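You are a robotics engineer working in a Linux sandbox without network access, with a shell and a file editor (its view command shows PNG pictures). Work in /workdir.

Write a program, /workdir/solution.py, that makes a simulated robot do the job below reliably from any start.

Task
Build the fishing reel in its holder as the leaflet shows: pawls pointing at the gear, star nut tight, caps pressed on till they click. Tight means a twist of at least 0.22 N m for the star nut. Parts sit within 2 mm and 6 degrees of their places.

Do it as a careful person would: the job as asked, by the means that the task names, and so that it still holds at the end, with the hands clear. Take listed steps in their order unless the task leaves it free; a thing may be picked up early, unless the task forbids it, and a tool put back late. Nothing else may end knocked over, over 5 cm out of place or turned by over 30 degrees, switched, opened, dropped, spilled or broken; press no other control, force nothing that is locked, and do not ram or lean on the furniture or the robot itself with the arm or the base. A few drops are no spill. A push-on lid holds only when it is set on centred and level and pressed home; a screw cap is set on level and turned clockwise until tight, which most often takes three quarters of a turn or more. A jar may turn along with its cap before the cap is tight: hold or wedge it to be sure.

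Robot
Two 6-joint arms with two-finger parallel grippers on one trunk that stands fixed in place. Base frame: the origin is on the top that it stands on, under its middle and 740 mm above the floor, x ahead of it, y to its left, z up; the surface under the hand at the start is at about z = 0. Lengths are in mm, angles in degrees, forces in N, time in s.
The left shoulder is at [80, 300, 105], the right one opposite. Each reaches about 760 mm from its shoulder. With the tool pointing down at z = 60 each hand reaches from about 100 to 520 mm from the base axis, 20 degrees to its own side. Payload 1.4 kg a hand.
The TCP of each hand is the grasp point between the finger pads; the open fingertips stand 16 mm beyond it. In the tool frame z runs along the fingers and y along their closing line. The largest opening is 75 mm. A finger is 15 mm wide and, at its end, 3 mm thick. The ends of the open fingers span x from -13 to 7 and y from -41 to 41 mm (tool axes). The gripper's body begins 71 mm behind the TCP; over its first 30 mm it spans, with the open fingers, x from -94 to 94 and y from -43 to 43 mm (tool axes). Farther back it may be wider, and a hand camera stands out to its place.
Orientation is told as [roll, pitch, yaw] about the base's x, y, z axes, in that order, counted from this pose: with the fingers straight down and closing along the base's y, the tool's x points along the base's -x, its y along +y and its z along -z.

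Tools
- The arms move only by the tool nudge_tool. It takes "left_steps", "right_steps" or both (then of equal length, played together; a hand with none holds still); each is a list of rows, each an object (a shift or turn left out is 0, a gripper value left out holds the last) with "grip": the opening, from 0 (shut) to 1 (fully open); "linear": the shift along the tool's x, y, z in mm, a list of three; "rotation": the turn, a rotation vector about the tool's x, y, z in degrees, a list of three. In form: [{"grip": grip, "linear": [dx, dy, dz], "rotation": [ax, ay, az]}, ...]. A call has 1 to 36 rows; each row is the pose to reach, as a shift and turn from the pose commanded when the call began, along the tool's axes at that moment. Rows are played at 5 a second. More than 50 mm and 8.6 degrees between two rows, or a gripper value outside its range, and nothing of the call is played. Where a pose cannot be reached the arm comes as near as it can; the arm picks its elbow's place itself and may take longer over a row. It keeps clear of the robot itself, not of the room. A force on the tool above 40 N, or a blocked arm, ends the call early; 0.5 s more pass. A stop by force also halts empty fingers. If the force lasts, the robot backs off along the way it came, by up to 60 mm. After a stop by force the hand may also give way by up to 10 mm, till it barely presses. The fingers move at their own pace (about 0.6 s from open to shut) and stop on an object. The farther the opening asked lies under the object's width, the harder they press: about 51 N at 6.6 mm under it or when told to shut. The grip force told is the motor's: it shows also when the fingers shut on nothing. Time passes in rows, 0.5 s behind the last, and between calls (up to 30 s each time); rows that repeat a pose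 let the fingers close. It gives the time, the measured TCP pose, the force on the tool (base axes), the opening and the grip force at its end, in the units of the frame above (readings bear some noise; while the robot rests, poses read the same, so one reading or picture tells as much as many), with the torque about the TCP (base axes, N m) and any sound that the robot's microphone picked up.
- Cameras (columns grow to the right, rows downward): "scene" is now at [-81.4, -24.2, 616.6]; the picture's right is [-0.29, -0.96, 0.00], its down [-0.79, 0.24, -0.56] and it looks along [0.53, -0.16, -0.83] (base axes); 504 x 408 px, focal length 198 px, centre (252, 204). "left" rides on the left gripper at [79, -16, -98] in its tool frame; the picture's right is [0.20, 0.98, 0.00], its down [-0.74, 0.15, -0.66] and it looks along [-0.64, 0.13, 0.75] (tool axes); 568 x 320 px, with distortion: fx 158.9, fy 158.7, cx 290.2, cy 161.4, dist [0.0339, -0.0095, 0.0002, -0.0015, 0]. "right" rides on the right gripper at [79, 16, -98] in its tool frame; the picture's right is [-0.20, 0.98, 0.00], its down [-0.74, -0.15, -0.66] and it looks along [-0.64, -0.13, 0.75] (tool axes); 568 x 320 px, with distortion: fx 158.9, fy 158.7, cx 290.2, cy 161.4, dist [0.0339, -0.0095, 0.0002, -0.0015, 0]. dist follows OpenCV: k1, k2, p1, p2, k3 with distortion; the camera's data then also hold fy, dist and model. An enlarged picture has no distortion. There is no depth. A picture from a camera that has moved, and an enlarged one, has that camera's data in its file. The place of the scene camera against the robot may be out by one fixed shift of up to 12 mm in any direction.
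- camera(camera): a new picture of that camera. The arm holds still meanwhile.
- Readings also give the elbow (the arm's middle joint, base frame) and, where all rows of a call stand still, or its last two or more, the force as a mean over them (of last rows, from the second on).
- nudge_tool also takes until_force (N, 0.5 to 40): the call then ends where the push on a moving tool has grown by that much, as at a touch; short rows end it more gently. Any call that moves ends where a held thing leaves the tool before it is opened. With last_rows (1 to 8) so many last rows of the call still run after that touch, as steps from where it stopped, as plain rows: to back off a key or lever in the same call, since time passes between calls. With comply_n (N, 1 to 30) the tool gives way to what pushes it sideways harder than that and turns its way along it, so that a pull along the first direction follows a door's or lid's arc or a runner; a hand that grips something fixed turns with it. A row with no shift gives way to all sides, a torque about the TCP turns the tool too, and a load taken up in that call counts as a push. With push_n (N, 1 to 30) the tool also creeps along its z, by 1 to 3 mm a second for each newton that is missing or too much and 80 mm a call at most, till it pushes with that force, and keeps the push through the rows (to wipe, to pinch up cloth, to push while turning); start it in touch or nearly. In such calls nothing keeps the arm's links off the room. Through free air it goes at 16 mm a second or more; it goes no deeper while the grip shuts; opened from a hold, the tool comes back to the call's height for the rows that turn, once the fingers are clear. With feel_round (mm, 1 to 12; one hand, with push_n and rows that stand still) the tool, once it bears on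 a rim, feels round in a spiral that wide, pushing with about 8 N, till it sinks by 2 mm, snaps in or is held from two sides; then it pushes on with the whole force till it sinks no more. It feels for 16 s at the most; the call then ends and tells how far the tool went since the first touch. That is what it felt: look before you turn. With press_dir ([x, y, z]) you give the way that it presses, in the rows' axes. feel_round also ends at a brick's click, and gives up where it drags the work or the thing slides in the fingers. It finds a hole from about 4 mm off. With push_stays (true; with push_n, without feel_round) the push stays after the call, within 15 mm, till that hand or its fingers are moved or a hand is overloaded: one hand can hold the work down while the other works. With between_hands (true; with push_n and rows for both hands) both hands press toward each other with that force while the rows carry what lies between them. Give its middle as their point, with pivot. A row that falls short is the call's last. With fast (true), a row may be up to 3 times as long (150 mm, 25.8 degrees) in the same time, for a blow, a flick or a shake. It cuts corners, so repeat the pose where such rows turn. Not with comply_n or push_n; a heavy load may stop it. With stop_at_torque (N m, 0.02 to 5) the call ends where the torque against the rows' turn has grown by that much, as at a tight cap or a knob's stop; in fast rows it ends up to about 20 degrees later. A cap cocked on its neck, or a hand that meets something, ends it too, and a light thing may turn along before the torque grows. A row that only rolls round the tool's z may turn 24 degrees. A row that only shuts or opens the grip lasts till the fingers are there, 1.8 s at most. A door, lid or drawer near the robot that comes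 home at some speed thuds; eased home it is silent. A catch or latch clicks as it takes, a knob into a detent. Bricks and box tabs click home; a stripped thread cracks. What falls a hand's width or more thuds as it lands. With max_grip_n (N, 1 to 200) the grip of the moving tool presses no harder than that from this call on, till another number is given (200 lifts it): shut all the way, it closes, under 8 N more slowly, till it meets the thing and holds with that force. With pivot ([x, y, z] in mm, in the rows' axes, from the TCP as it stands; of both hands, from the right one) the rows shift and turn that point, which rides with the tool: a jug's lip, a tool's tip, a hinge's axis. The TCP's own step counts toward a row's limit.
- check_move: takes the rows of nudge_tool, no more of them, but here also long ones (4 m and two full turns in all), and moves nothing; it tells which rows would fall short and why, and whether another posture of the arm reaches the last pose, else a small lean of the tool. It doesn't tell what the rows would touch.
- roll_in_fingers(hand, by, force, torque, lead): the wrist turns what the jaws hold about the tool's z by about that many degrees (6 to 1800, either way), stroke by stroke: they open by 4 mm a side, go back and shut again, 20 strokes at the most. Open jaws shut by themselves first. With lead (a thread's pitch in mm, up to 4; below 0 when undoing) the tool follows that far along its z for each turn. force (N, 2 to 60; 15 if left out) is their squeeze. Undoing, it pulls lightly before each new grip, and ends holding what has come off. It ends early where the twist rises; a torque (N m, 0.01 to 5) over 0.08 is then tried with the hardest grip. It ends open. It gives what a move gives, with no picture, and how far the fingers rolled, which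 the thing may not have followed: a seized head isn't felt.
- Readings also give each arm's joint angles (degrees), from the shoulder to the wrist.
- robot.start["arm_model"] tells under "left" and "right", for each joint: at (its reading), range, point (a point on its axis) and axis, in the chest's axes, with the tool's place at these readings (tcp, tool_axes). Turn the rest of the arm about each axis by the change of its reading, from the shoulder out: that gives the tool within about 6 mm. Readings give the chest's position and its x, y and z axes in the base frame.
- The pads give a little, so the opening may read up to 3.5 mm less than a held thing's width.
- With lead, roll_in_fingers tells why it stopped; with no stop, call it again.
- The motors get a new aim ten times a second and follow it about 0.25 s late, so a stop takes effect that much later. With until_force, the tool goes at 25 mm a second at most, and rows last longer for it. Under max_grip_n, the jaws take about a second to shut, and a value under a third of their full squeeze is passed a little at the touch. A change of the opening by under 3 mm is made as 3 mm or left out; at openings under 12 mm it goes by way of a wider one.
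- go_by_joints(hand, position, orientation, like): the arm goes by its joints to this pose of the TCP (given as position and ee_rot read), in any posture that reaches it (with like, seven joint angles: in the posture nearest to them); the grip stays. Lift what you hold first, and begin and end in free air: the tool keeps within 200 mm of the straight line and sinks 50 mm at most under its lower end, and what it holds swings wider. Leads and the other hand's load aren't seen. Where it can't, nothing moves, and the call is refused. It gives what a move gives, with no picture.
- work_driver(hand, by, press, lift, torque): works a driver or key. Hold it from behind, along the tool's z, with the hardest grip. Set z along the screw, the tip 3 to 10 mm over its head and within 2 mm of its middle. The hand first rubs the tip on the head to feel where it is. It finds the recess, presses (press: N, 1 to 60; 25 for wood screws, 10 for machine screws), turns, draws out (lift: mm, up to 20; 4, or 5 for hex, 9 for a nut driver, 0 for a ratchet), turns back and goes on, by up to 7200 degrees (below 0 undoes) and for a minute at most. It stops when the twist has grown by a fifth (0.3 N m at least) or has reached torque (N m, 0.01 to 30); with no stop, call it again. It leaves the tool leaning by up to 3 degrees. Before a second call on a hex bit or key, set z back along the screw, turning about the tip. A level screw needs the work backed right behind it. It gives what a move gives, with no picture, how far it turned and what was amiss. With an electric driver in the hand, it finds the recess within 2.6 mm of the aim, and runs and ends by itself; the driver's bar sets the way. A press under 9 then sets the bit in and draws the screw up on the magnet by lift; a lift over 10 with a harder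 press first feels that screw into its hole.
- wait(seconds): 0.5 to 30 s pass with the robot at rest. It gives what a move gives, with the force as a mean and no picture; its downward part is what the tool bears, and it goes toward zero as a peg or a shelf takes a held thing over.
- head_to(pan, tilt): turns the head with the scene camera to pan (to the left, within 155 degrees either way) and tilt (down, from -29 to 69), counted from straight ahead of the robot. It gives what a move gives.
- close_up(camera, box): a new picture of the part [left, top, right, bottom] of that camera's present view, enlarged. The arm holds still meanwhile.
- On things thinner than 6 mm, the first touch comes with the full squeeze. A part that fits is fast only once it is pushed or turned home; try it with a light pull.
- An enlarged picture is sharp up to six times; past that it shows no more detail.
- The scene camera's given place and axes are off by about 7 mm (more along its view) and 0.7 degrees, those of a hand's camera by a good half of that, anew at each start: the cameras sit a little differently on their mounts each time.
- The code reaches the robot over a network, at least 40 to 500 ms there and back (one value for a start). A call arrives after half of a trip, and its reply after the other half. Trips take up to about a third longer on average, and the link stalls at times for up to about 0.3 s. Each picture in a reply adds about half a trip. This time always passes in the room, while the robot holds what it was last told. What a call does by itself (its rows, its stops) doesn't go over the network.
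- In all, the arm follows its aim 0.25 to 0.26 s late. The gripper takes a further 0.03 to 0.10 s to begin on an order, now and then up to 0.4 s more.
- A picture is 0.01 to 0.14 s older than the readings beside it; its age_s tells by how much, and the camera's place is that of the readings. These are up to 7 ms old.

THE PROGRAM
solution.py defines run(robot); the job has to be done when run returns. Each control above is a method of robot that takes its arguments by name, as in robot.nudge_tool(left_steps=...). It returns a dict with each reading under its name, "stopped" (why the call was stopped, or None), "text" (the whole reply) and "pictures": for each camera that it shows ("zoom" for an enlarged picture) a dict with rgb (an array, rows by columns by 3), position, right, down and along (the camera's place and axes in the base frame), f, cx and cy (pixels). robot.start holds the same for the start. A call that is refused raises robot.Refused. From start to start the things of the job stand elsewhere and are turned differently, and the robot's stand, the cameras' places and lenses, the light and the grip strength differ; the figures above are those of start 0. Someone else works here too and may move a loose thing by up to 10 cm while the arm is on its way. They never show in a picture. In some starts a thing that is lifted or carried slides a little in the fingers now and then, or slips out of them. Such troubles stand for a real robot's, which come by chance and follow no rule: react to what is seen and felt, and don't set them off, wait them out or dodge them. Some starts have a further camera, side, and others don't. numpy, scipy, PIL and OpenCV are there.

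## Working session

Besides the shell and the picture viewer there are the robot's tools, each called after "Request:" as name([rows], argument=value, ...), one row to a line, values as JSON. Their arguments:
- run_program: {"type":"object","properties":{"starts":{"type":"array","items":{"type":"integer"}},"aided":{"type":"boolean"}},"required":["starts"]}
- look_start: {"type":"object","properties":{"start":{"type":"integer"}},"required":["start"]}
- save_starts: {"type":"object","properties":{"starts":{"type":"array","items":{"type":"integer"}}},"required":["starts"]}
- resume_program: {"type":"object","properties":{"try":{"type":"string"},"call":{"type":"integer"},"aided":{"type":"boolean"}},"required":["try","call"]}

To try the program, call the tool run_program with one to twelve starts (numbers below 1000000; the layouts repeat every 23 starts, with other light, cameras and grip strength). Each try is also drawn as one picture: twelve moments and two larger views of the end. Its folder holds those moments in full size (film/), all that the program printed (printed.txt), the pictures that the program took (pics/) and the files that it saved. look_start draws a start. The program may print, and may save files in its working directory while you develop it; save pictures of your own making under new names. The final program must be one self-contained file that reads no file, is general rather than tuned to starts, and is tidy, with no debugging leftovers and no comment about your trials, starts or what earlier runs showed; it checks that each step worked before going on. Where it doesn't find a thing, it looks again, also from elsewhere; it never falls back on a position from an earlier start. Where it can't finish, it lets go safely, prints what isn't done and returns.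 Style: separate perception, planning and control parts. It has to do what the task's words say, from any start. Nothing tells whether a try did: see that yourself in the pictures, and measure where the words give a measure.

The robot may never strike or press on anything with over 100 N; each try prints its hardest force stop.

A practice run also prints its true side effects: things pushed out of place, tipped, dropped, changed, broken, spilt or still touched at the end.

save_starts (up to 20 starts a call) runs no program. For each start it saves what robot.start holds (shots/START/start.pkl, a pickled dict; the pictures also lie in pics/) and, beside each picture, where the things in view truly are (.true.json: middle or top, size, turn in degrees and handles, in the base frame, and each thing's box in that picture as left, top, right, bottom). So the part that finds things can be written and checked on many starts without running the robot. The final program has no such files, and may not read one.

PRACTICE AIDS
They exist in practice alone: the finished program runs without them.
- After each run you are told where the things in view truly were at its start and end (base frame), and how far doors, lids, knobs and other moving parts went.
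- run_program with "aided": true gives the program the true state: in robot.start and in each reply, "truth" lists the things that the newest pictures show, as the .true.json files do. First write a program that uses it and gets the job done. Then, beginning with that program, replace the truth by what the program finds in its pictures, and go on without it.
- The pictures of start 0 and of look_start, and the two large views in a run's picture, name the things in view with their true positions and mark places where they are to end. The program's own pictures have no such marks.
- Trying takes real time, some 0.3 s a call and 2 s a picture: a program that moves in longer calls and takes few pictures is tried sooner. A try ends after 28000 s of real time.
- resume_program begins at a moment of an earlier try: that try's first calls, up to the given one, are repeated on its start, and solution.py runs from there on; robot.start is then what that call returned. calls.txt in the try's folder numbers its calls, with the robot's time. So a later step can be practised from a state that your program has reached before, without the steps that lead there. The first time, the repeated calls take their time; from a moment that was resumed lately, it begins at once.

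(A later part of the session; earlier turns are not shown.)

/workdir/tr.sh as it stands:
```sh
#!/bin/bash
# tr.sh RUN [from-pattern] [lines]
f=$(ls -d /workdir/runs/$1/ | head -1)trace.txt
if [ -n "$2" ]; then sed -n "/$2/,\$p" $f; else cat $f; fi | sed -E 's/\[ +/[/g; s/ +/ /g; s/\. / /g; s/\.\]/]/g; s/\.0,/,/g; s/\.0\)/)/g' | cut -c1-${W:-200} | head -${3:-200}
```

```bash
cd /workdir && cat src/55_planning.py
```

```text
# ======================================================================================================
# Planning: how each part is held, where it goes, and how the arm gets there
# ======================================================================================================

PARKED, ASIDE = (100, 300, 215, 26), (0, 200, 205, 26)
OFF_MAST, OFF_SHOULDER, OFF_OTHER_ARM = 10.0, 14.0, 26.0
UPRIGHT_LEANS = (10, 17, 3, 24, -8)
LEANS = UPRIGHT_LEANS + (31, 38, 44)
LONG_LEANS = LEANS + (47, 50, 54, 58, 62, 66, 70, -16, -24, -32)
DRAWN = (PAWL, GEAR, BEARING, PRESSURE_PLATE, SLEEVE, NUT, SPINDLE_CAP, HANDLE, HANDLE_CAP)
ALL_WAYS = tuple(range(0, 360, 15))


class Hold:
    """A way to hold a kind: the hand's directions in the part's frame, the part's width between the fingers,
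    the height of the fingertips' lowest corner on it, and the height of what they can touch first, if anything."""

    def __init__(self, ways, width, height=0.0, floor=0.0, force=200.0):
        self.ways, self.width, self.height, self.floor, self.force = ways, width, height, floor, force

    def clearance(self, kind):
        """How far above its grip the hand is clear of the part."""
        return kind.shape.height - self.height + 10

    def tool(self, way, lean):
        """The tool's pose in the part's frame."""
        axes = tool_axes(way, lean)
        tips = 0.06 * lean * heading(way) + (self.height + 6.4 * abs(math.sin(math.radians(lean)))) * UP
        return Pose(tips - FINGERTIP * axes[:, 2], axes)


HOLDS = {
    PLATE: [Hold(ALL_WAYS, 12, 45, None), Hold(ALL_WAYS, 12, 60, None)],
    PAWL: [Hold(tuple(half + k for half in (0, 180) for k in (-24, -12, 0, 12, 24)), 14.8, 3.0)],
    GEAR: [Hold(tuple(11.25 + 22.5 * k for k in range(16)), 36.3)],
    BEARING: [Hold(ALL_WAYS, 24, 0.8)],
    SPOOL: [Hold(ALL_WAYS, 35.8, 23.65, 23.65)],
    WASHER: [Hold(ALL_WAYS, 34, -2.0, None, 12.0), Hold(ALL_WAYS, 34, force=12.0)],
    PRESSURE_PLATE: [Hold(ALL_WAYS, 34)],
    SLEEVE: [Hold(ALL_WAYS, 20)],
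    NUT: [Hold(tuple(range(30, 360, 60)), 44, 1.5)],
    SPINDLE_CAP: [Hold(ALL_WAYS, 19, 1.5)],
    HANDLE: [Hold(ALL_WAYS, 18, 9, None), Hold(ALL_WAYS, 18, 16, None)],
    HANDLE_CAP: [Hold(ALL_WAYS, 16, 1.5)],
    GUARD: [Hold((0, 180), 11.8, 28, None), Hold((90, 270), 45.6, 30, None)],
}
SPANNER_HOLD = Hold(tuple(range(0, 360, 60)), 38, -1.5)
PRESSING_GAPS = {PLATE: 0, PAWL: 10, GEAR: 17, BEARING: 16, SPOOL: 28, WASHER: 20, PRESSURE_PLATE: 20, SLEEVE: 15.5,
                 SPINDLE_CAP: 0, HANDLE: 11.5, HANDLE_CAP: 0, GUARD: 0}


class Seat:
    """A part's place on another thing. The part goes straight down onto it from the entry height,
    and may be let go up to the drop above it. A firm seat is a push fit."""

    def __init__(self, kind, base, x, y, z, entry, yaw=0.0, drop=0.0, firm=False):
        self.kind, self.base, self.pose = kind, base, Pose.upright(x, y, z, yaw)
        self.rise, self.drop, self.firm = entry - z, drop, firm


SEATS = [
    Seat(PLATE, HOLDER, 0, 0, HOLDER_TOP, 30),
    Seat(PAWL, PLATE, PAWL_PIN, 0, 5.8, PAWL_PIN_TOP, 180, drop=2),
    Seat(PAWL, PLATE, -PAWL_PIN, 0, 5.8, PAWL_PIN_TOP, drop=2),
    Seat(GEAR, PLATE, 0, 0, 7.0, SPINDLE_TOP, drop=24),
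    Seat(BEARING, PLATE, 0, 0, 16.0, SPINDLE_TOP, drop=12, firm=True),
    Seat(SPOOL, PLATE, 0, 0, 18.0, SPINDLE_TOP, 20),
    Seat(BEARING, PLATE, 0, 0, 46.0, SPINDLE_TOP, drop=12, firm=True),
    Seat(WASHER, PLATE, 0, 0, 54.0, SPINDLE_TOP, drop=7),
    Seat(PRESSURE_PLATE, PLATE, 0, 0, 57.0, SPINDLE_TOP, drop=3),
    Seat(SLEEVE, PLATE, 0, 0, 65.0, SPINDLE_TOP, drop=3),
    Seat(NUT, PLATE, 0, 0, 77.0, SPINDLE_TOP),
    Seat(SPINDLE_CAP, PLATE, 0, 0, 90.3, SPINDLE_TOP, firm=True),
    Seat(HANDLE, SPOOL, HANDLE_PIN, 0, 23.65, HANDLE_PIN_TOP, drop=3),
    Seat(HANDLE, SPOOL, -HANDLE_PIN, 0, 23.65, HANDLE_PIN_TOP, drop=3),
    Seat(HANDLE_CAP, SPOOL, HANDLE_PIN, 0, 49.0, HANDLE_PIN_TOP, firm=True),
    Seat(HANDLE_CAP, SPOOL, -HANDLE_PIN, 0, 49.0, HANDLE_PIN_TOP, firm=True),
    Seat(GUARD, PLATE, 0, GUARD_PINS, 4.6, GUARD_PIN_TOP),
]
STEPS = SEATS[:5] + SEATS[1:3] + SEATS[5:]  # the pawls are checked once more before the spool hides them
CLICKING = (SPINDLE_CAP, HANDLE_CAP)


class Grasp:
    """A hold with one direction and lean: the part's pose in the tool's frame, and the room on each side of it."""

    def __init__(self, hold, way, lean, spare=6.0):
        self.hold, self.way, self.lean, self.spare = hold, way, lean, spare
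        self.part = hold.tool(way, lean).inverse()

    @property
    def opening(self):
        return self.hold.width + 2 * self.spare


class Room:
    """The free room for one arm, among the things of the scene, the robot's mast and the rods of its other arm."""

    def __init__(self, scene, arm, other_arm, but=()):
        self.arm, self.posture = arm, arm.posture
        shapes = [thing.placed for thing in scene.things if thing.state != HELD and thing not in but]
        self.points = np.concatenate([pose(shape.cloud) for shape, pose in shapes] + [scene.clutter] + FEET.solids[0].cloud(6.0))
        self.tree = cKDTree(self.points)
        self.rods = [(MAST.solids[0], OFF_MAST)] + [(other_arm[0], OFF_SHOULDER)]
        self.rods += [(rod, OFF_OTHER_ARM) for rod in other_arm[1:]]

    def around_hand(self, tool, gap, above=-FAR, load=None):
        """The distance from the hand, and from its load, to the nearest point above some height."""
        points = self.points[self.tree.query_ball_point(tool((-10, 0, -45)), 150)]
        points = points[points[:, 2] > above]
        least = tool(camera_shape(self.posture.linkage.sign).corners)[:, 2].min()
        least = min(least, tool(hand_shape(round(gap)).pieces[-1])[:, 2].min())
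        if len(points):
            local = tool.inverse()(points)
            shapes = [(hand_shape(round(gap)), local), (camera_shape(self.posture.linkage.sign), local)]
            shapes += [(load[0], load[1].inverse()(local))] if load else []
            least = min([least] + [shape.distances(inner).min() for shape, inner in shapes])
        return float(least)

    def around_arm(self, joints):
        rods = self.posture.linkage.links(joints + self.posture.errors[:6])
        least = min(min(rod.a[2], rod.b[2]) - rod.radius for rod in rods)
        for rod in rods:
            near = self.tree.query_ball_point((rod.a + rod.b) / 2, norm(rod.b - rod.a) / 2 + rod.radius + 20)
            least = min([least] + ([rod.distances(self.points[near]).min()] if near else []))
        return float(least)

    def off_robot(self, joints, gap=30.0, load=None):
        """How much farther the arm is from the rest of the robot, and from refused poses, than it has to be."""
        linkage = self.posture.linkage
        links, tool = linkage.links(joints), linkage.tool(joints)
        hand = tool(hand_points(linkage.sign, 10 * round(gap / 10)))
        if load:
            hand = np.concatenate([hand, (tool @ load[1])(load[0].corners[::3])])
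        points = np.concatenate([hand] + [link.a + shares(7) * (link.b - link.a) for link in links])
        radii = np.repeat([0.0] + [link.radius for link in links], [len(hand)] + [7] * len(links))
        gaps = [(rod.distances(points) - radii).min() - margin for rod, margin in self.rods]
        gaps += [rod.distances(hand).min() - OFF_SHOULDER for rod in (Capsule(flat(linkage.base), linkage.base, 45), links[0])]
        gaps += [norm(tool.p - pose.p) + 2 * tool.turn_to(pose) - 30 for pose in self.posture.shunned]
        return float(min(gaps))

    def admits(self, tool, gap):
        """Whether the robot allows a pose; it is asked only about those near to its body."""
        joints = self.posture.nearest_joints(tool)[0]
        return self.off_robot(joints, gap) > 60 or self.arm.may_reach(joints, gap)

    def around(self, joints, gap, load=None):
        tool = self.posture.tool_at(joints)
        lowest = min(lowest_point(hand_shape(round(gap)), tool)[2], lowest_point(load[0], tool @ load[1])[2] if load else FAR)
        return min(self.around_hand(tool, gap, load=load), self.around_arm(joints), 10 + self.off_robot(joints, gap, load), lowest)

    def effort(self, tool, least_room=3.0):
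        """How awkward a pose is for the arm; infinite where it can't be taken."""
        joints, room = self.posture.nearest_joints(tool)
        apart = self.off_robot(joints) if room >= least_room else -FAR
        if apart < -12:
            return math.inf
        crowded = max(0.0, 30 - apart) / 8 + max(0.0, -apart) / 3
        return max(0.0, 10 - room) / 4 + abs(joints[4]) / 40 + (joints[5] / 100) ** 2 + crowded

    def tightness(self, tool, gap, wanted, least):
        """How cramped it is for a hand that comes straight down to a pose; infinite where it doesn't fit."""
        room = self.around_hand(tool, gap, lowest_point(hand_shape(round(gap)), tool)[2] + wanted / 2)
        if room < least or self.around_arm(self.posture.nearest_joints(tool)[0]) < 3:
            return math.inf
        return 3 * max(0.0, wanted - room) / wanted

    def route(self, goal, gap, load=None):
        """Joint angles to pass on the way to a goal, as low as is safe, or None if no way is free."""
        start, linkage = self.posture.read, self.posture.linkage
        ends = [(self.posture.tool_at(joints), self.around(joints, gap, load)) for joints in (start, goal)]

        def leaving(joints, height, way):
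            """Straight up, and then: no more, drawn in, tucked in, or swung to the front."""
            tool = self.posture.tool_at(joints)
            lifted = tool.raised(max(0.0, height - tool.p[2]))
            inward = max(0.0, linkage.reach_to(tool.p) - 220) * heading(linkage.direction_to(tool.p))
            up = self.posture.nearest_joints(lifted)[0]
            return [joints, up, (up, self.posture.nearest_joints(lifted.shifted(-inward))[0],
                                 linkage.station(joints[0] * linkage.sign, 175, max(height, 205), 26), up * [0.6, 1, 1, 1, 1, 1])[way]]

        def spare_room(path, bar):
            worst = FAR
            for a, b in zip(path, path[1:]):
                steps = 1 + int(norm(linkage.tool(a).p - linkage.tool(b).p) / 20 + np.abs(b - a).max() / 8)
                for joints in np.linspace(a, b, steps + 1)[1:]:
                    place = self.posture.tool_at(joints).p
                    needed = min([16.0] + [room - 2 + 0.3 * norm(place - tool.p) for tool, room in ends])
                    worst = min(worst, self.around(joints, gap, load) - needed)
                    if worst < bar:
                        return worst
            return worst

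        best, most = None, -9.0
        options = itertools.product((0, 70, 100, 135, 170, 210, 260), range(4), range(4))
        for height, out, back in sorted(options, key=lambda option: max(1, *option[1:])):
            path = leaving(start, height, out) + leaving(goal, height, back)[::-1]
            room, stations = spare_room(path, most), [b for a, b in zip(path, path[1:]) if np.abs(b - a).max() > 0.01]
            if room > most and self.arm.may_pass(stations, gap):
                best, most = stations, room
            if most >= 0:
                break
        return best


def lowest_point(shape, pose):
    corners = pose(shape.corners)
    return corners[corners[:, 2].argmin()]


def grasps_of(room, thing, leans):
    """The grasps that an arm can take on a thing as it stands, each with its cost, the best first."""
    found = []
    for rank, hold in enumerate(HOLDS[thing.kind]):
        for way, lean in itertools.product(hold.ways, leans if thing.pose.p[2] + hold.height > -1 else ()):
            tool = thing.pose @ hold.tool(way, lean)
            cost = rank + abs(lean - 10) / 12 + room.effort(tool) + 0.3 * room.effort(tool.raised(hold.clearance(thing.kind)), 0.5)
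            if cost < math.inf and thing.kind.shape.distances(hold.tool(way, lean)(fingertips(hold.width + 2))).min() > -0.5:
                found.append((cost, Grasp(hold, way, lean)))
    return sorted(found, key=lambda item: item[0])


def fingertips(gap):
    return np.concatenate([piece for piece in hand_shape(round(gap)).pieces[:-2]])


def crowding(room, thing, grasp):
    """How cramped a grasp is. The fingers open less wide where that helps."""
    options = []
    for spare in (6.0, 3.5):
        cost = room.tightness(thing.pose @ grasp.part.inverse(), grasp.hold.width + 2 * spare, min(spare, 5.0), 1.5)
        options.append((cost + (6 - spare) / 2, spare))
        if cost == 0:
            break
    cost, grasp.spare = min(options)
    return cost if cost < math.inf and room.admits((thing.pose @ grasp.part.inverse()).raised(-3), grasp.opening) else math.inf


def first_grasp(room, thing):
    """The best of all grasps on a thing that have room, or None."""
    return next((grasp for _, grasp in grasps_of(room, thing, LONG_LEANS) if crowding(room, thing, grasp) < math.inf), None)


class Setting:
    """How a held part is set down: its pose there, and how far above that the hand has to let go."""

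    def __init__(self, turn, short, cost):
        self.turn, self.short, self.cost = turn, short, cost


def settings_of(room, kind, grasp, place, rise, drop, known=None, turns=None, slack=0.0):
    """The best way to set a held part straight down on a place from some height, or None. Slack lessens the margins."""
    known = {} if known is None else known
    period = kind.period or 15
    options = []
    for turn in np.arange(0, 360, period) if turns is None else turns:
        key = (round(grasp.way + turn) % 360, grasp.lean, grasp.hold)
        if key not in known:
            tool = place @ Pose(R=rot_z(turn)) @ grasp.part.inverse()
            known[key] = (0.0, 0.5 * room.effort(tool, 3 - 2 * slack) + room.effort(tool.raised(rise + 8), 3 - 2 * slack))
            if known[key][1] < math.inf:
                shorts = np.linspace(0, drop, 1 + min(int(drop / 2), 5))
                costs = [short / 10 + max(room.tightness(tool.raised(short), grasp.hold.width + wider, 5.0, 1.5 - 1.5 * slack)
                                          for wider in (0, 7)) for short in shorts]
                known[key] = (shorts[np.argmin(costs)], known[key][1] + min(costs))
        options.append(Setting(turn, *known[key]))
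    best = min(options, key=lambda setting: setting.cost)
    return best if best.cost < math.inf else None


def plan_move(room, thing, place, rise, drop, leans=LEANS, turns=None):
    """The best grasp that lets an arm take a thing and set it on a place: cost and grasp, or None."""
    best, known = None, {}
    for cost, grasp in grasps_of(room, thing, leans):
        if best and cost + 0.5 > best[0]:
            break
        setting = settings_of(room, thing.kind, grasp, place, rise, drop, known, turns)
        if setting and (best is None or cost + setting.cost < best[0]):
            cost += setting.cost + crowding(room, thing, grasp)
            if cost < (best[0] if best else math.inf):
                best = (cost, grasp)
    return best


def plan_press(room, kind, place, rise):
    """The tool's pose with its fingertips on top of a part in its place, or None."""
    height, options = min(kind.shape.height, 36.0) if kind is SPOOL else kind.shape.height, []
    for way, lean in itertools.product(ALL_WAYS, LEANS):
        tool = place @ Hold((), 0, height).tool(way, lean).shifted(0.17 * np.sign(lean) * min(abs(lean), 24) * heading(way))
        options.append((abs(lean - 3) / 12 + room.effort(tool) + room.effort(tool.raised(rise)), tool))
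    for cost, tool in sorted(options, key=lambda option: option[0]):
        if cost < math.inf and room.tightness(tool, PRESSING_GAPS[kind] + 3, 5.0, 1.5) < math.inf:
            return tool
    return None


class Stroke:
    """A pose of the shut hand on a thing, told from the thing's foot, and the shift that draws the thing along."""

    def __init__(self, style, tool, shift):
        self.style, self.tool, self.shift = style, tool, shift

    def poses(self, thing):
        return [self.tool.shifted(thing.pose.p + share * self.shift) for share in (0, 0.5, 1)]


def plan_stroke(room, thing, farthest=45.0, failed=()):
    """How an arm can draw a far thing nearer, or None. The hand lies on its side, with the fingertips behind
    the thing or in its bore. Styles of stroke that have failed are put last."""
    shape, linkage, options = thing.kind.shape, room.posture.linkage, []
    tips = fingertips(0)[fingertips(0)[:, 2] > 0]
    styles = {(shape.radius + 3, 90): 0, (shape.radius + 3, 66): 1.5, (3, 66): 2, (0, 66): 3, (3, 90): 5, (-3, 90): 7}
    for turn, lean, sign, style in itertools.product((0, -12, 12, -24, 24, -36, 36), range(40, 75, 2), (1, -1), styles):
        direction = linkage.direction_to(thing.pose.p) + turn
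        axes = tool_axes(direction, lean, sign * style[1])
        corners = tips @ axes.T
        lowest = corners[corners[:, 2] < corners[:, 2].min() + 0.3].mean(0)
        tool = Pose(style[0] * heading(direction) + (shape.height - 1) * UP - lowest, axes)
        cost = room.effort(tool.shifted(thing.pose.p)) + lean / 12 + styles[style] + 4 * failed.count(style)
        for share in (1, 0.5) if cost < math.inf else ():
            stroke = Stroke(style, tool, -share * farthest * heading(direction))
            ahead = thing.pose.p + stroke.shift + 8 * UP - np.outer((0, 25, 50), heading(direction - turn))
            options.append((cost + 2 / share + max(0.0, 30 + shape.radius - room.tree.query(ahead)[0].min()) / 8, stroke))
    for least, (_, stroke) in itertools.product((6.0, 1.5), sorted(options, key=lambda option: option[0])):
        load = (shape, stroke.poses(thing)[0].inverse() @ thing.pose)
        if all(room.around_hand(tool, 0, load=load) > least and room.around_arm(room.posture.nearest_joints(tool)[0]) > 3
               and room.effort(tool) < math.inf and room.admits(tool, 0) for tool in stroke.poses(thing)):
            return stroke
    return None


def free_swing(room, tool, about, gap):
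    """How far the hand can turn clockwise about an upright axis."""
    for angle in range(0, 220, 10):
        turned = tool.turned(rot_z(-angle), about)
        if room.effort(turned) + room.effort(turned.raised(12), 1.0) == math.inf or room.tightness(turned.raised(8), gap, 5.0, 1.5) == math.inf:
            return angle - 10
    return 210


def spanner_grasp(room, nut):
    """The grasp from which a hand can turn the nut farthest: that angle, and the grasp."""
    grasps = [Grasp(SPANNER_HOLD, way, 0) for way in SPANNER_HOLD.ways]
    swings = [(free_swing(room, nut.pose @ grasp.part.inverse(), nut.pose.p, 62), grasp) for grasp in grasps]
    return max(swings, key=lambda swing: swing[0])


def viewpoint(room, point, distance, hidden=lambda eye: 0.0, gap=50.0):
    """Joint angles from which the hand's camera looks down on a point from about some distance, or None.

    A function tells which share of what is to be seen is hidden from a camera's place.
    """
    linkage = room.posture.linkage
    options = []
    offsets = (35, 75), (55, 110), (85, 145), (130, 150), (190, 170), (260, 200)
    for turn, lean, (back, height) in itertools.product((0, -25, 25, -50, 50, -80, 80, -110, 110), (5, 20, 35, 50), offsets):
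        direction = linkage.direction_to(point) + turn
        tool = Pose(point - back * heading(direction) + height * UP, tool_axes(direction, lean))
        cost = room.effort(tool) + lean / 25 + abs(math.hypot(back, height) - distance) / 30
        options.append((cost + (8 * hidden(tool(lens_of(linkage.sign))) if cost < math.inf else 0), tool))
    for cost, tool in sorted(options, key=lambda option: option[0]):
        joints = room.posture.nearest_joints(tool)[0]
        if cost == math.inf:
            break
        if min(room.around_hand(tool, gap), room.around_arm(joints), 12 + room.off_robot(joints, gap)) > 22 and room.admits(tool, gap):
            return joints
    return None


def with_twins(kind, turns):
    """Some turns of a kind, with all those after which it looks the same."""
    return [turn + twin for turn in turns for twin in np.arange(0, 360, kind.period or 15)]


def free_spots(scene, thing, linkage, goal, reach=320.0, away_from=None):
    """Places on the bare table with room around them, at about some reach of an arm; the handiest first."""
    taken = ~ndimage.binary_closing(scene.bare, iterations=2) | scene.unknown
    for shape, pose in [(FEET, Pose())] + [other.placed for other in scene.things if other.state != HELD]:
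        taken |= (shape.distances(pose.inverse()(CELLS.reshape(-1, 3))) < 6).reshape(taken.shape)
    room = CELL * ndimage.distance_transform_edt(~taken) - thing.kind.shape.radius

    def distances(point):
        return np.linalg.norm(CELLS - flat(point), axis=2)

    fitter = np.array([linkage.base[0], math.copysign(linkage.base[1], goal[1]), 0])
    cost = np.maximum(np.abs(distances(linkage.base) - reach) - 70, 0) + np.maximum(distances(fitter) - 450, 0)
    cost += 3 * np.maximum(55 - room, 0) + 0.1 * distances(goal) + 3 * np.maximum(170 - CELLS[..., 0], 0)
    if away_from is not None:
        cost += 4 * np.maximum(300 - distances(away_from), 0)
    cost[room < 8] = math.inf
    spots = []
    while len(spots) < 10 and cost.min() < 600:
        spots.append(CELLS.reshape(-1, 3)[cost.argmin()])
        cost[distances(spots[-1]) < 45] = math.inf
    return spots
```

```bash
cd /workdir && W=170 ./tr.sh 034_start53 "" 400 | sed -n 150,330p | grep -v "TEXT stops"
```

```text
2269.1 plan spindle cap None
2269.1 PICK right spindle cap [83.2 -184.3 0 ] r 118 way -33 lean -8 spare 6.00
2269.1 PRINT Once more: no free way for the arm
2269.1 plan spindle cap None
2269.1 travel left [[96, -151, 81]]
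2326.4 follow #21 spindle cap ok 0.74 41 tool [-0.3 -0.1 0.4] [0.4 -0.1 0.1] thing [0.2 0.3] 0.00
2326.4 round #22 ['spindle cap 0.47 [83.4 -183.9]'] err [-0 1.9 -1.3 5.5 2.4 -2.3 0.4 -7 5.6]
2326.4 travel left [[6, 571, 213]]
2337.2 plan spindle cap None
2337.2 PICK right spindle cap [83.4 -183.9 0 ] r 118 way -18 lean -24 spare 6.00
2337.2 travel right [[116, -96, 173], [85, -179, 40]]
2366.8 follow #23 spindle cap ok 0.83 72 tool [-12.8 3.6 -4.1] [1.6 -0.1 -1 ] thing [1.5 0.2] -0.10
2368.9 slide [15.5 -0.7 5.3] miss [-1.2 -0.9 -1.8] 0.40 F [-1.2 -1.9 -0.2] tip z 21.25
2370.1 slide [1.2 0.9 -4.2] miss [-0.5 -1.4 -0.4] 0.40 F [-0.5 0.4 0.2] tip z 16.65
2370.1 follow #24 spindle cap ok 0.84 99 tool [-0.7 0.6 -0.2] [-0.3 -0.6 -0.3] thing [0.1 -0.1] -0.00
2372.1 slide [1.2 0.7 -10.8] miss [-0.6 -0.5 0.6] 0.20 F [-0.5 0 2 ] tip z 6.13
2373.8 slide [0.5 0.5 -8.6] miss [-0.5 -0.7 5.2] 0.70 F [-0.5 2 6.5] tip z 2.70
2373.8 felt 2.70
2375.0 slide [-0.3 0.4 1.5] miss [0.4 0.1 0.9] 0.10 F [1.6 2.1 -1.2] tip z 2.46
2375.0 TRUTH spindle cap (90, -180, 7) -82.00
2376.5 closed 17.70 53.40
2376.5 TRUTH spindle cap (90, -180, 19) -82.00
2378.1 slide [0 0 12] miss [-0.1 0.4 0.1] 0.10 F [0 -0.1 -1.3] load z 12.10
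2378.1 held #25 spindle cap 0.77 gap 17.70 d [-0.1 0.1 -0 ] [-0.3 -0.1 0.1] wide 0.76
2378.1 SET_DOWN right [280 -80 0]
2378.1 travel right [[99, -151, 117], [299, -40, 120], [278, -74, 37]]
2378.1 TRUTH spindle cap (286, -76, 26) -37.00 tilt 1
2384.7 held #26 spindle cap 0.76 gap 17.70 d [-0 0 0] [-0 -0 0] wide 0.77
2384.7 TRUTH spindle cap (284, -77, 11) -37.00 tilt 1
2386.7 slide [-1.9 -1.6 -13.8] miss [0.3 0.6 -1.1] 0.10 F [0.4 -0.1 0.5] load z 4.88
2386.7 TRUTH spindle cap (285, -77, 7) -37.00 tilt 1
2388.2 slide [-0.3 -0.6 -4.4] miss [0.3 1.1 0.4] 0.10 F [0.2 0.8 0.7] load z 0.87
2388.2 TRUTH spindle cap (285, -77, 7) -37.00
2389.3 slide [-0.3 -1.1 -2.4] miss [0.6 0.8 2 ] 0.10 F [0.3 2 2.7] load z 0.48
2393.4 slide [0 0 13.4] miss [-0.4 -1.3 -1.9] 0.30 F [0.5 0 -0.2] tip z 14.54
2393.4 plan spindle cap ('left', 0.2, 10)
2393.4 travel right [[299, -40, 120], [220, -128, 128], [15, -515, 213], [-3, -605, 213]]
2407.4 travel left [[251, -59, 81]]
2415.1 follow #27 handle ok 0.69 171 tool [3.2 -2.9 -2 ] [-1 -0.2 -0.2] thing [-1.4 0.8] -0.00
2415.1 follow #28 washer rest FAIL 0.00 0 tool [0 0 0] [0 0 0] thing [0 0] 0.00
2415.1 follow #29 spindle cap ok 0.87 50 tool [0.3 -0.6 0.8] [-0.4 0.2 0.1] thing [-0.1 1.5] 0.00
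2415.1 round #30 ['handle 0.62 [313.6 -9.7]', 'spindle cap 0.47 [280.5 -77.6]'] err [-0.1 1.7 -1.2 4.4 1.8 -2.4 3.5 -5.3 3.9]
2415.1 plan spindle cap ('left', 0.2, 10)
2415.1 PICK left spindle cap [280.5 -77.6 0 ] r 437 way 14 lean 10 spare 6.00
2415.1 travel left [[278, -76, 39]]
2417.7 follow #31 spindle cap ok 0.83 105 tool [0.3 0.2 -0.2] [-0.4 0 0 ] thing [1.3 -0.5] 0.00
2419.3 slide [-2.3 -1 -6.1] miss [1.2 -1.3 1 ] 0.50 F [0.3 1 0.2] tip z 17.92
2419.3 follow #32 spindle cap ok 0.79 106 tool [1.2 1.3 -0.3] [-0.5 -0 -0.1] thing [-0.4 -0.5] 0.00
2421.3 slide [-2.9 -0.6 -12.2] miss [0.6 0 -0.1] 0.30 F [0.1 0 1.1] tip z 5.28
2422.8 slide [-0.7 -0.1 -7.8] miss [-0.1 0.3 5 ] 0.30 F [0.1 -0.4 4.6] tip z 2.39
2422.8 felt 2.36
2424.0 slide [-1.2 0.3 1.2] miss [0.3 0.2 2.4] 0.30 F [-1.3 3.5 0.2] tip z 3.83
2425.1 slide [-0.3 -0.2 -2.4] miss [-0.2 1 -1.4] 0.30 F [-1.2 2.9 1 ] tip z 0.12
2425.1 TRUTH spindle cap (285, -77, 7) -36.00
2426.7 closed 17.70 54.00
2426.7 TRUTH spindle cap (286, -78, 17) -36.00
2428.3 slide [0 0 12] miss [0.9 -1.2 -0.2] 0.00 F [-0.3 0.7 -1.3] load z 11.80
2428.3 held #33 spindle cap 0.74 gap 17.70 d [-0.1 0.1 0.1] [0 -0.1 -0.2] wide 0.74
2428.3 travel left [[150, 156, 204], [353, 167, 148]]
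2428.3 TRUTH spindle cap (357, 167, 136) 8.00 tilt 1
2437.6 held #34 spindle cap 0.76 gap 17.70 d [-0 -0.1 0 ] [-0 -0.1 0.1] wide 0.79
2437.6 follow #35 holder ok 0.74 338 tool [2 -2.1 1.9] [-0.8 -0.2 -0.2] thing [0 0] 0.10
2437.6 follow #36 back plate ok 0.56 470 tool [-0.3 0.3 0 ] [-0.1 -0.1 0 ] thing [0.5 -0.3] -0.00
2437.6 follow #37 spool ok 0.58 459 tool [-0.2 0.1 0.1] [-0 -0.1 -0 ] thing [-0 -0.3] 0.40
2437.6 follow #38 back plate ok 0.53 863 tool [-0.1 0.1 -0.1] [-0 -0.1 -0 ] thing [0.1 -0.2] 0.10
2437.6 TRUTH spindle cap (358, 167, 128) 9.00
2440.6 slide [-0 0.2 -7.3] miss [0.7 -1.6 -0.9] 0.20 F [0 -0.4 1.7] load z 122.11
2440.6 held #39 spindle cap 0.78 gap 17.70 d [0.1 0.1 -0 ] [0 0 -0.1] wide 0.78
2440.6 follow #40 holder ok 0.74 379 tool [0.2 0.9 0.3] [0.1 -0.2 0 ] thing [-0.2 -0.4] -0.20
2440.6 follow #41 back plate ok 0.58 461 tool [0 0.1 0 ] [-0.1 -0 0 ] thing [-0.4 -0.4] -0.40
2440.6 follow #42 back plate ok 0.52 921 tool [-0.1 0.1 -0 ] [-0 -0 0] thing [0 -0.3] -0.10
2440.6 TRUTH spindle cap (356, 167, 123) 8.00
2443.1 slide [-1.2 -0.4 -3.9] miss [-0.9 0.4 -0.6] 0.10 F [2.8 -0.2 0.2] load z 117.87
2443.1 held #43 spindle cap 0.64 gap 17.70 d [0 -0 0] [0 -0 0] wide 0.67
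2443.1 follow #44 holder ok 0.76 373 tool [-0.2 0.2 -0 ] [0 0 0] thing [0 -0.1] -0.00
2443.1 follow #45 back plate ok 0.59 436 tool [-0 -0 -0.1] [-0 -0 0] thing [0 0.5] -0.00
2443.1 follow #46 back plate ok 0.51 1006 tool [-0 0 -0] [-0 -0 0] thing [0.3 -0.1] -0.00
2443.1 TRUTH spindle cap (357, 167, 123) 8.00 tilt 1
2445.6 slide [1.5 -0.1 0.3] miss [-0.4 0.7 -0.7] 0.20 F [-2.1 0.9 -1.5] load z 117.31
2446.7 slide [0.4 -0.7 0.7] miss [-0.6 -0.6 -0.4] 0.20 F [-1.4 -0.6 0.5] load z 117.60
2447.9 slide [0.6 0.6 0.4] miss [0 0.7 -0.6] 0.10 F [-1.6 0.9 -0.8] load z 117.40
2447.9 TRUTH spindle cap (358, 166, 123) 8.00
2449.0 slide [-0 -0.7 0.6] miss [0.1 -1.1 -0.4] 0.20 F [-2.4 1.4 -1.5] load z 117.58
2449.0 TRUTH spindle cap (357, 167, 119) 8.00
2450.8 slide [-0.1 1.1 -8.6] miss [-0.3 -0.1 5.1] 0.60 F [0.5 -0.6 0.4] load z 114.09
2450.8 TRUTH pressure plate (357, 167, 79) -46.00
2450.8 TRUTH spindle cap (358, 166, 126) 8.00
2451.9 slide [0.4 0 5.9] miss [1.1 0 0.3] 0.20 F [-2.4 1.1 -0.7] load z 120.25
2451.9 held #47 spindle cap 0.71 gap 17.70 d [-0.1 0 -0 ] [0 0 -0] wide 0.71
2451.9 follow #48 holder ok 0.77 347 tool [-0.3 -0.8 0.3] [-0.1 -0 -0 ] thing [0 0.1] 0.10
2451.9 follow #49 back plate ok 0.58 447 tool [-0 -0 -0] [-0 -0 -0] thing [-0.2 0.2] 0.40
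2451.9 follow #50 back plate ok 0.52 922 tool [-0 0 0] [0 -0 -0] thing [0 -0.1] 0.10
2451.9 TRUTH spindle cap (359, 166, 125) 8.00
2454.5 slide [-1 0.9 -2 ] miss [1.5 -0.7 1.6] 0.40 F [1.2 -0.3 1.4] load z 120.09
2454.5 held #51 spindle cap 0.70 gap 17.70 d [-0 0 0] [0 0.1 -0 ] wide 0.71
2454.5 follow #52 holder ok 0.75 368 tool [-0.1 -0.2 0.1] [-0 -0 -0] thing [0 0.1] 0.10
2454.5 follow #53 back plate ok 0.58 450 tool [-0 -0 -0] [0 -0 -0] thing [-0 0.2] 0.00
2454.5 follow #54 back plate ok 0.52 929 tool [-0 0 -0] [-0 -0 -0] thing [0 -0.1] 0.20
2454.5 TRUTH spindle cap (359, 167, 125) 9.00
2457.0 slide [-1.3 0.8 -2.2] miss [1.2 0.1 2.1] 0.30 F [0.6 0 -0.1] load z 120.10
2458.1 slide [-1.1 -0.1 -2.1] miss [1.5 -0.1 2.1] 0.30 F [2 -0.8 1.4] load z 120.08
2458.1 TRUTH spindle cap (358, 167, 123) 9.00
2459.3 slide [-1.4 0 -2.1] miss [0.5 -0.9 0.5] 0.20 F [1.1 -0.4 1.5] load z 118.50
2459.3 TRUTH spindle cap (358, 168, 123) 8.00 tilt 1
2460.4 slide [-0.4 0.9 -0.5] miss [-0.2 0.6 0 ] 0.00 F [2.7 -1.7 1.6] load z 118.04
2460.4 TRUTH spindle cap (357, 167, 116) 8.00
2462.4 slide [0.2 -0.6 -9 ] miss [-0.4 -0.4 1.8] 0.30 F [2.6 -1.2 4 ] load z 110.83
2462.4 TRUTH spindle cap (357, 167, 116) 9.00
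2463.6 slide [0.4 0.3 -2.5] miss [-0.3 0 2 ] 0.30 F [0.7 -1.7 3.9] load z 110.34
2465.3 slide [0.3 -0.1 -6 ] miss [-0.6 -1.4 5.7] 0.40 F [0.8 -0.7 6.8] load z 110.03
2465.3 TRUTH spindle cap (357, 167, 115) 9.00
2467.0 slide [0.7 1.3 -6 ] miss [-0.4 0.1 5.2] 0.40 F [-0.8 -1 12 ] load z 109.24 push 4.69
2468.8 slide [0.4 -0.2 -6 ] miss [-0.6 -0.7 5.4] 0.50 F [-0.1 0 15 ] load z 108.63 push 8.90
2470.5 TEXT heard: snap
2470.5 slide [0.7 0.6 -6 ] miss [-1.1 -0.7 4.5] 0.40 F [-1.6 0.4 16.9] load z 107.15 push 13.29
2474.6 slide [0 0 16.6] miss [1.5 -0.8 -0 ] 0.30 F [-1.2 1.2 -0.3] tip z 125.98
2474.6 follow #55 holder ok 0.75 381 tool [-0 0.5 0.2] [0.1 -0 0 ] thing [-0 -0] -0.10
2474.6 follow #56 back plate ok 0.59 424 tool [0 -0 -0.1] [0 -0 0] thing [-0.1 0.1] -0.30
2474.6 follow #57 back plate ok 0.53 748 tool [-0 0 -0] [-0 -0 -0] thing [-0 -0.2] 0.10
2474.6 MEASURE #58 spindle cap 0.85 81 [-0 0.2 0.6] -0.10 0.70 rival 0.38
2474.6 ==== FIT 12 handle call 2999 cpu 85
2474.6 plan handle ('left', 1.1, 10)
2474.6 plan handle ('left', 1.1, 10)
2474.6 travel left [[355, 166, 169], [291, 17, 170], [291, 17, 87]]
```

```bash
cd /workdir && cat src/60_control.py src/15_kinematics.py
```

```text
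# ======================================================================================================
# Control: moving an arm
# ======================================================================================================

FULL_OPENING = 75.0
USUAL_TRAIL = np.array([0.2, 0.62, 0.38, 0.3, 0.43, 0.22])
MOST_SAG = np.array([0.15, 1.0, 1.0, 1.0, 0.4, 0.3])
JOINT_STIFFNESS = np.array([80.0, 80.0, 80.0, 10.0, 10.0, 10.0])


class Trouble(Exception):
    """A step went wrong, and has to be begun again."""


class Slip(Trouble):
    """The load has left the fingers."""


class Arm:
    """Moves one arm. Friction makes each joint trail its aim, so the aim is put ahead by what was seen of that."""

    def __init__(self, robot, side):
        self.robot, self.side = robot, side
        self.posture = Posture(side, robot.start)
        self.linkage = self.posture.linkage
        self.eye = HandEye(robot, self.posture)
        self.aim = self.posture.read.copy()
        self.trail = USUAL_TRAIL * [[-1], [1]]
        self.aim_known = True
        self.way_back, self.answers = [], {}
        self.push = 0.0
        self.clicks = 0
        self.reply = robot.start
        self.load = self.grasp = self.partner = None

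    @property
    def tool(self):
        return self.posture.tool

    @property
    def gap(self):
        return self.posture.gap

    @property
    def parked(self):
        return bool(np.abs(self.posture.read - self.linkage.station(*PARKED)).max() < 6)

    def note(self, reply):
        self.reply = reply
        self.posture.note(reply)
        self.clicks += any(sound in reply["text"] for sound in ("click", "snap"))
        if self.load:
            self.load.pose = self.tool @ self.grasp.part

    def rows(self, aims, opening):
        """Joint aims as rows, with turns that go on steadily past half a turn."""
        back, turn, rows = self.linkage.tool(self.aim).inverse(), np.zeros(3), []
        for step in (back @ self.linkage.tool(aim) for aim in aims):
            short = rotation_vector(step.R)
            turn = short if norm(short - turn) < 180 else short - 360 * unit(short)
            rows.append({"linear": step.p.tolist(), "rotation": turn.tolist()})
        if opening is not None:
            rows[0]["grip"] = float(np.clip(opening / FULL_OPENING, 0, 1))
        return {self.side + "_steps": rows}

    def verdict(self, stations, opening):
        """What the robot says to a way through some joint readings, without moving."""
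        aims = [self.aim] + [joints + self.trail.mean(0) for joints in stations]
        aims = np.concatenate([np.linspace(a, b, 1 + 36 // len(stations))[1:] for a, b in zip(aims, aims[1:])])
        try:
            return self.robot.check_move(**self.rows(aims, opening))["text"]
        except self.robot.Refused:
            return ""

    def may_pass(self, stations, opening):
        return not stations or "would meet" not in self.verdict(stations, opening)

    def may_reach(self, joints, opening):
        """Whether the robot lets the arm stand like this, once the other arm is parked."""
        key = (*np.round(joints / 2), self.partner.parked)
        if key not in self.answers:
            verdict = self.verdict([joints], opening)
            self.answers[key] = "no clear posture" not in verdict or "other arm" in verdict and not self.partner.parked
        return self.answers[key]

    def play(self, aims, opening=None, **options):
        """Plays rows of joint aims; tells whether all were played."""
        aims = np.clip(aims, LOWEST_JOINTS + 0.3, HIGHEST_JOINTS - 0.3)
        aims[:, 2] = np.maximum(aims[:, 2], FOREARM_BEND + 1)
        for first in range(0, len(aims), 36):
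            try:
                self.note(self.robot.nudge_tool(**self.rows(aims[first:first + 36], opening), **options))
            except self.robot.Refused as refusal:
                raise Trouble(f"a move was refused: {refusal}") from None
            self.aim = aims[first:first + 36][-1]
            refused = "out of reach" in self.reply["text"] or "would meet" in self.reply["text"]
            if refused:
                self.posture.shun(self.posture.read, aims[-1])
            stopped = refused or self.reply["stopped"]
            if stopped:
                self.lose_aim()
                self.partner.lose_aim()
            if self.load and (self.gap < self.grasp.hold.width - 6 or "left the tool" in self.reply["text"]):
                raise Slip(f"the {self.load.kind.name} slipped out of the fingers")
            if stopped:
                return False
        return True

    def follow(self, path, opening=None, free=False, push=0.0, **options):
        """Goes through joint readings, pushing down with some force by the end.

        After a slow move through free air, it notes how far each joint trails.
        """
        self.find_aim()
        middle, half = self.trail.mean(0), (self.trail[1] - self.trail[0]) / 2
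        lead, last, aims = np.clip((self.ahead - middle) / half, -1, 1), self.posture.read, []
        for joints, force in zip(path, np.linspace(self.push, push, len(path) + 1)[1:]):
            lead, last = np.clip(lead + (joints - last) / 0.06, -1, 1), joints
            aims.append(joints + middle + lead * half + self.bend(joints, force))
        self.push = push
        done = self.play(self.in_steps(aims + aims[-1:]), opening, **options)
        if done and free and not push:
            surprise = np.clip(self.ahead - middle - lead * half, -0.3, 0.3) * (np.abs(lead) > 0.99)
            middle = np.clip(middle + 0.25 * surprise, -MOST_SAG, MOST_SAG)
            half = np.clip(half + 0.2 * surprise * lead, 0.4 * USUAL_TRAIL, 2.5 * USUAL_TRAIL)
            self.trail = middle + half * [[-1], [1]]
        return done

    @property
    def ahead(self):
        """How far the aim is ahead of the joints, apart from what the load and the push need."""
        return self.aim - self.posture.read - self.bend(self.posture.read, self.push)

    def bend(self, joints, push):
        """How far the aim has to be ahead of the joints for the hand to bear its load and push down with a force."""
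        force = (self.load.kind.weight if self.load else 0.0) - push
        levers = np.degrees(self.linkage.twist(joints, self.linkage.tool(joints)((0, 0, 12)))[2]) / 1000
        return np.degrees(levers * force / JOINT_STIFFNESS)

    def in_steps(self, aims):
        """Puts in rows where two aims lie too far apart."""
        rows = [self.aim]
        for aim in aims:
            for count in itertools.count(2):
                between = np.linspace(rows[-1], aim, count)
                poses = [self.linkage.tool(joints) for joints in between]
                if all(norm(a.p - b.p) < 46 and a.turn_to(b) < 8 for a, b in zip(poses, poses[1:])):
                    break
            rows += list(between[1:])
        return np.array(rows[1:])

    def travel(self, stations, opening=None, pace=40.0):
        """Goes by the joints from station to station, slowing down at each."""
        path, last = [], self.posture.read
        self.way_back = [last, *stations][::-1]
        for station in stations:
            poses = [self.linkage.tool(joints) for joints in np.linspace(last, station, 7)]
            rows = sum(max(norm(a.p - b.p) / pace, a.turn_to(b) / 7.0) for a, b in zip(poses, poses[1:]))
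            if rows > 0.02:
                share = np.linspace(0, 1, 2 + math.ceil(1.25 * rows))[1:]
                share = share - np.sin(2 * math.pi * share) / (8 * math.pi)
                path += [last + part * (station - last) for part in share]
            last = station
        if not self.follow(path or [last], opening):
            raise Trouble("the arm was stopped on its way")

    def slide(self, tool, pace=8.0, opening=None, free=True, push=0.0):
        """Takes the tool straight to a pose, by so many mm a row."""
        start = self.tool
        count = max(1, math.ceil(max(norm(tool.p - start.p) / pace, start.turn_to(tool) / 5)))
        shares_of_way = list(np.linspace(0, 1, count + 1)[1:-1]) + [1 - 0.3 / count] * (count > 1) + [1.0]
        return self.follow([self.posture.nearest_joints(start.toward(tool, share))[0] for share in shares_of_way],
                           opening, free and pace <= 10, push)

    def swing(self, tool, about, angle, push=0.0, **options):
        """Turns the tool from a pose about an upright axis."""
        angles = np.linspace(0, angle, 1 + math.ceil(abs(angle) / 7.5))[1:]
        path = [self.posture.nearest_joints(tool.turned(rot_z(a), about))[0] for a in angles]
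        return not path or self.follow(path, push=push, **options)

    @property
    def twist(self):
        """The torque against a clockwise turn."""
        return float(self.reply[self.side + "_ft_torque"][2])

    def settle(self, tool, point=(0, 0, FINGERTIP), within=0.45, tries=4):
        """Goes to a pose again and again, till a point of the tool lies right above or at its place; tells if it got near."""
        for attempt in range(tries + 2):
            miss = tool(point) - self.tool(point)
            near = norm(miss[:2]) < within + 2.5
            if near and (attempt >= tries or norm(miss[:2]) < within and abs(miss[2]) < max(within, 1.2)
                         and self.tool.turn_to(tool) < max(within, 0.8)):
                return True
            if attempt == tries:
                self.lose_aim()
            self.slide(tool)
        return norm(flat(tool(point) - self.tool(point))) < within + 2.5

    def lower(self, tool, step=9.0):
        """Sinks to a pose by short steps; tells whether nothing held the hand or its load up."""
        for _ in range(30):
            height = max(self.tool.p[2] - tool.p[2] - step, 0.0)
            self.slide(tool.raised(height), 5.0, free=False)
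            if self.tool.p[2] - tool.p[2] - height > (3.5 if height == 0 else 0.6 * step):
                return False
            if height == 0:
                return True
        return False

    def touch_down(self, tool, beyond=8.0):
        """Sinks through a pose till the hand or its load is held up; tells whether it was."""
        for depth in np.arange(2.5, beyond + 0.1, 2.0):
            if not self.slide(tool.raised(-depth), 4.0, free=False):
                break
            if self.tool.p[2] - (tool.p[2] - depth) > 1.7:
                return True
        return False

    def press(self, tool, firmest, beyond=3.0):
        """Goes down the line through a pose, pushing the harder the less it sinks, till it sinks no more or there is a click."""
        push, clicks = 0.0, self.clicks
        for _ in range(40):
            before = self.tool.p[2]
            if not self.slide(tool.raised(before - 6 - tool.p[2]), 3.0, free=False, push=push) or self.clicks > clicks:
                return
            sunk, off = before - self.tool.p[2], self.tool.p - tool.p
            if sunk < 0.4 and push >= firmest or off[2] < -beyond or norm(off[:2]) > 7:
                return
            push = min(push + max(5 - sunk, 0.0), firmest)

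    def relax(self):
        """Aims the joints at where they are."""
        self.push = 0.0
        self.play(self.in_steps(list(np.linspace(self.aim, self.posture.read + self.trail.mean(0), 3)[1:])))

    def open(self, opening):
        self.play(np.array([self.aim] * 2), opening)

    def close(self, force):
        self.play(np.array([self.aim] * 3), 0.0, max_grip_n=force)

    def lose_aim(self):
        self.aim, self.aim_known, self.push = self.posture.read.copy(), False, 0.0

    def find_aim(self):
        """After a stop the aim is not known exactly; an absolute move to where the hand is sets it anew."""
        if not self.aim_known:
            aim = self.linkage.tool(self.aim)
            axes = aim.R @ TOOL_DOWN
            angles = [bearing_of((axes[2, 2], axes[2, 1])), -math.degrees(math.asin(axes[2, 0])), bearing_of(axes[:, 0])]
            try:
                self.note(self.robot.go_by_joints(hand=self.side, position=aim.p.tolist(), orientation=angles,
                                                  like=list(self.reply[self.side + "_joint angles"])))
                self.aim_known = True
            except self.robot.Refused:
                pass

# ======================================================================================================
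# Geometry: the arm's kinematics
# ======================================================================================================

SIDES = ("left", "right")
SHOULDER_OUT, UPPER_ARM, FOREARM, FOREARM_BEND, WRIST_LINK = 20.0, 264.0, 252.24, 13.76, 74.0
WRIST_TO_TCP = np.array([44.0, 0.0, 166.4])
LOWEST_JOINTS = np.array([-148.0, -88.0, 2.0, -88.0, -88.0, -118.0])
HIGHEST_JOINTS = np.array([148.0, 118.0, 175.0, 88.0, 88.0, 118.0])


def tool_axes(direction, lean=0.0, roll=0.0):
    """Fingers down with the camera looking along a compass direction, then leant that way, then rolled."""
    return rot_z(direction) @ rot_y(-lean) @ rot_z(roll) @ TOOL_DOWN


class Linkage:
    """One arm. Its joints: turn, shoulder, elbow, wrist pitch, wrist swing, wrist roll."""

    def __init__(self, side):
        self.side = side
        self.sign = 1 if side == "left" else -1
        self.base = np.array([60.0, 300.0 * self.sign, 105.0])

    def chain(self, q):
        """The shoulder, elbow, pitch and wrist points, and the tool's pose."""
        turn = rot_z(q[0])
        shoulder = self.base + SHOULDER_OUT * turn[:, 0]
        elbow = shoulder + UPPER_ARM * turn @ rot_y(q[1])[:, 2]
        pitch = elbow + FOREARM * turn @ rot_y(q[1] + q[2] - FOREARM_BEND)[:, 2]
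        link = turn @ rot_y(q[1] + q[2] + q[3])
        wrist = pitch + WRIST_LINK * link[:, 2]
        axes = link @ rot_x(-q[4]) @ rot_z(q[5])
        return shoulder, elbow, pitch, wrist, Pose(wrist + axes @ WRIST_TO_TCP, axes)

    def links(self, q):
        """The arm from the shoulder to the back of the hand, as rods."""
        shoulder, elbow, pitch, wrist, tool = self.chain(q)
        bend = elbow + 60 * rot_z(q[0]) @ rot_y(q[1] + q[2] - 90)[:, 2]
        return [Capsule(shoulder, elbow, 44), Capsule(elbow, bend, 50), Capsule(bend, pitch, 38),
                Capsule(pitch, wrist, 44), Capsule(wrist, wrist + 40 * tool.axis, 46)]

    def bulk(self, q):
        """The whole arm, from its foot to its fingertips, as rods."""
        tool = self.tool(q)
        hand = [Capsule(tool((-50, 0, -85)), tool((70, 0, -100)), 52), Capsule(tool((0, 0, -50)), tool.p, 42)]
        return [Capsule(flat(self.base), self.base, 42)] + self.links(q) + hand

    def station(self, direction, reach, height, lean):
        """Joint angles for a pose that is told from the arm's foot, and mirrored for the right arm."""
        direction *= self.sign
        return self.solve(Pose(flat(self.base) + reach * heading(direction) + height * UP, tool_axes(direction, lean)))[0]

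    def tool(self, q):
        return self.chain(q)[4]

    def solve(self, pose):
        """Joint angles for a pose, and by how much the arm is too short for it."""
        wrist = pose.p - pose.R @ WRIST_TO_TCP - self.base
        turn = bearing_of(wrist)
        axes = rot_z(-turn) @ pose.R
        swing = math.degrees(math.asin(np.clip(axes[1, 2], -1, 1)))
        slope = math.degrees(math.atan2(axes[0, 2], axes[2, 2])) % 360
        link = rot_y(slope)
        roll = bearing_of(rot_x(swing) @ link.T @ axes[:, 0])
        out = math.hypot(wrist[0], wrist[1]) - SHOULDER_OUT - WRIST_LINK * link[0, 2]
        up = wrist[2] - WRIST_LINK * link[2, 2]
        span = math.hypot(out, up)
        bend = math.acos(np.clip((span ** 2 - UPPER_ARM ** 2 - FOREARM ** 2) / (2 * UPPER_ARM * FOREARM), -1, 1))
        shoulder = math.degrees(math.atan2(out, up)
                                - math.atan2(FOREARM * math.sin(bend), UPPER_ARM + FOREARM * math.cos(bend)))
        elbow = math.degrees(bend) + FOREARM_BEND
        return np.array([turn, shoulder, elbow, slope - shoulder - elbow, swing, roll]), span - UPPER_ARM - FOREARM

    def twist(self, q, point):
        """The shift (mm) of a point on the tool, and the tool's turn, for a degree of each joint."""
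        shoulder, elbow, pitch, wrist, tool = self.chain(q)
        across = heading(q[0] + 90)
        swing = -rot_z(q[0]) @ rot_y(q[1] + q[2] + q[3])[:, 0]
        axes = np.array([UP, across, across, across, swing, tool.axis])
        points = np.array([self.base, shoulder, elbow, pitch, wrist, wrist])
        return np.vstack([np.radians(np.cross(axes, point - points).T), axes.T])

    def reach_to(self, point):
        return norm(flat(point - self.base))

    def direction_to(self, point):
        return bearing_of(point - self.base)
```

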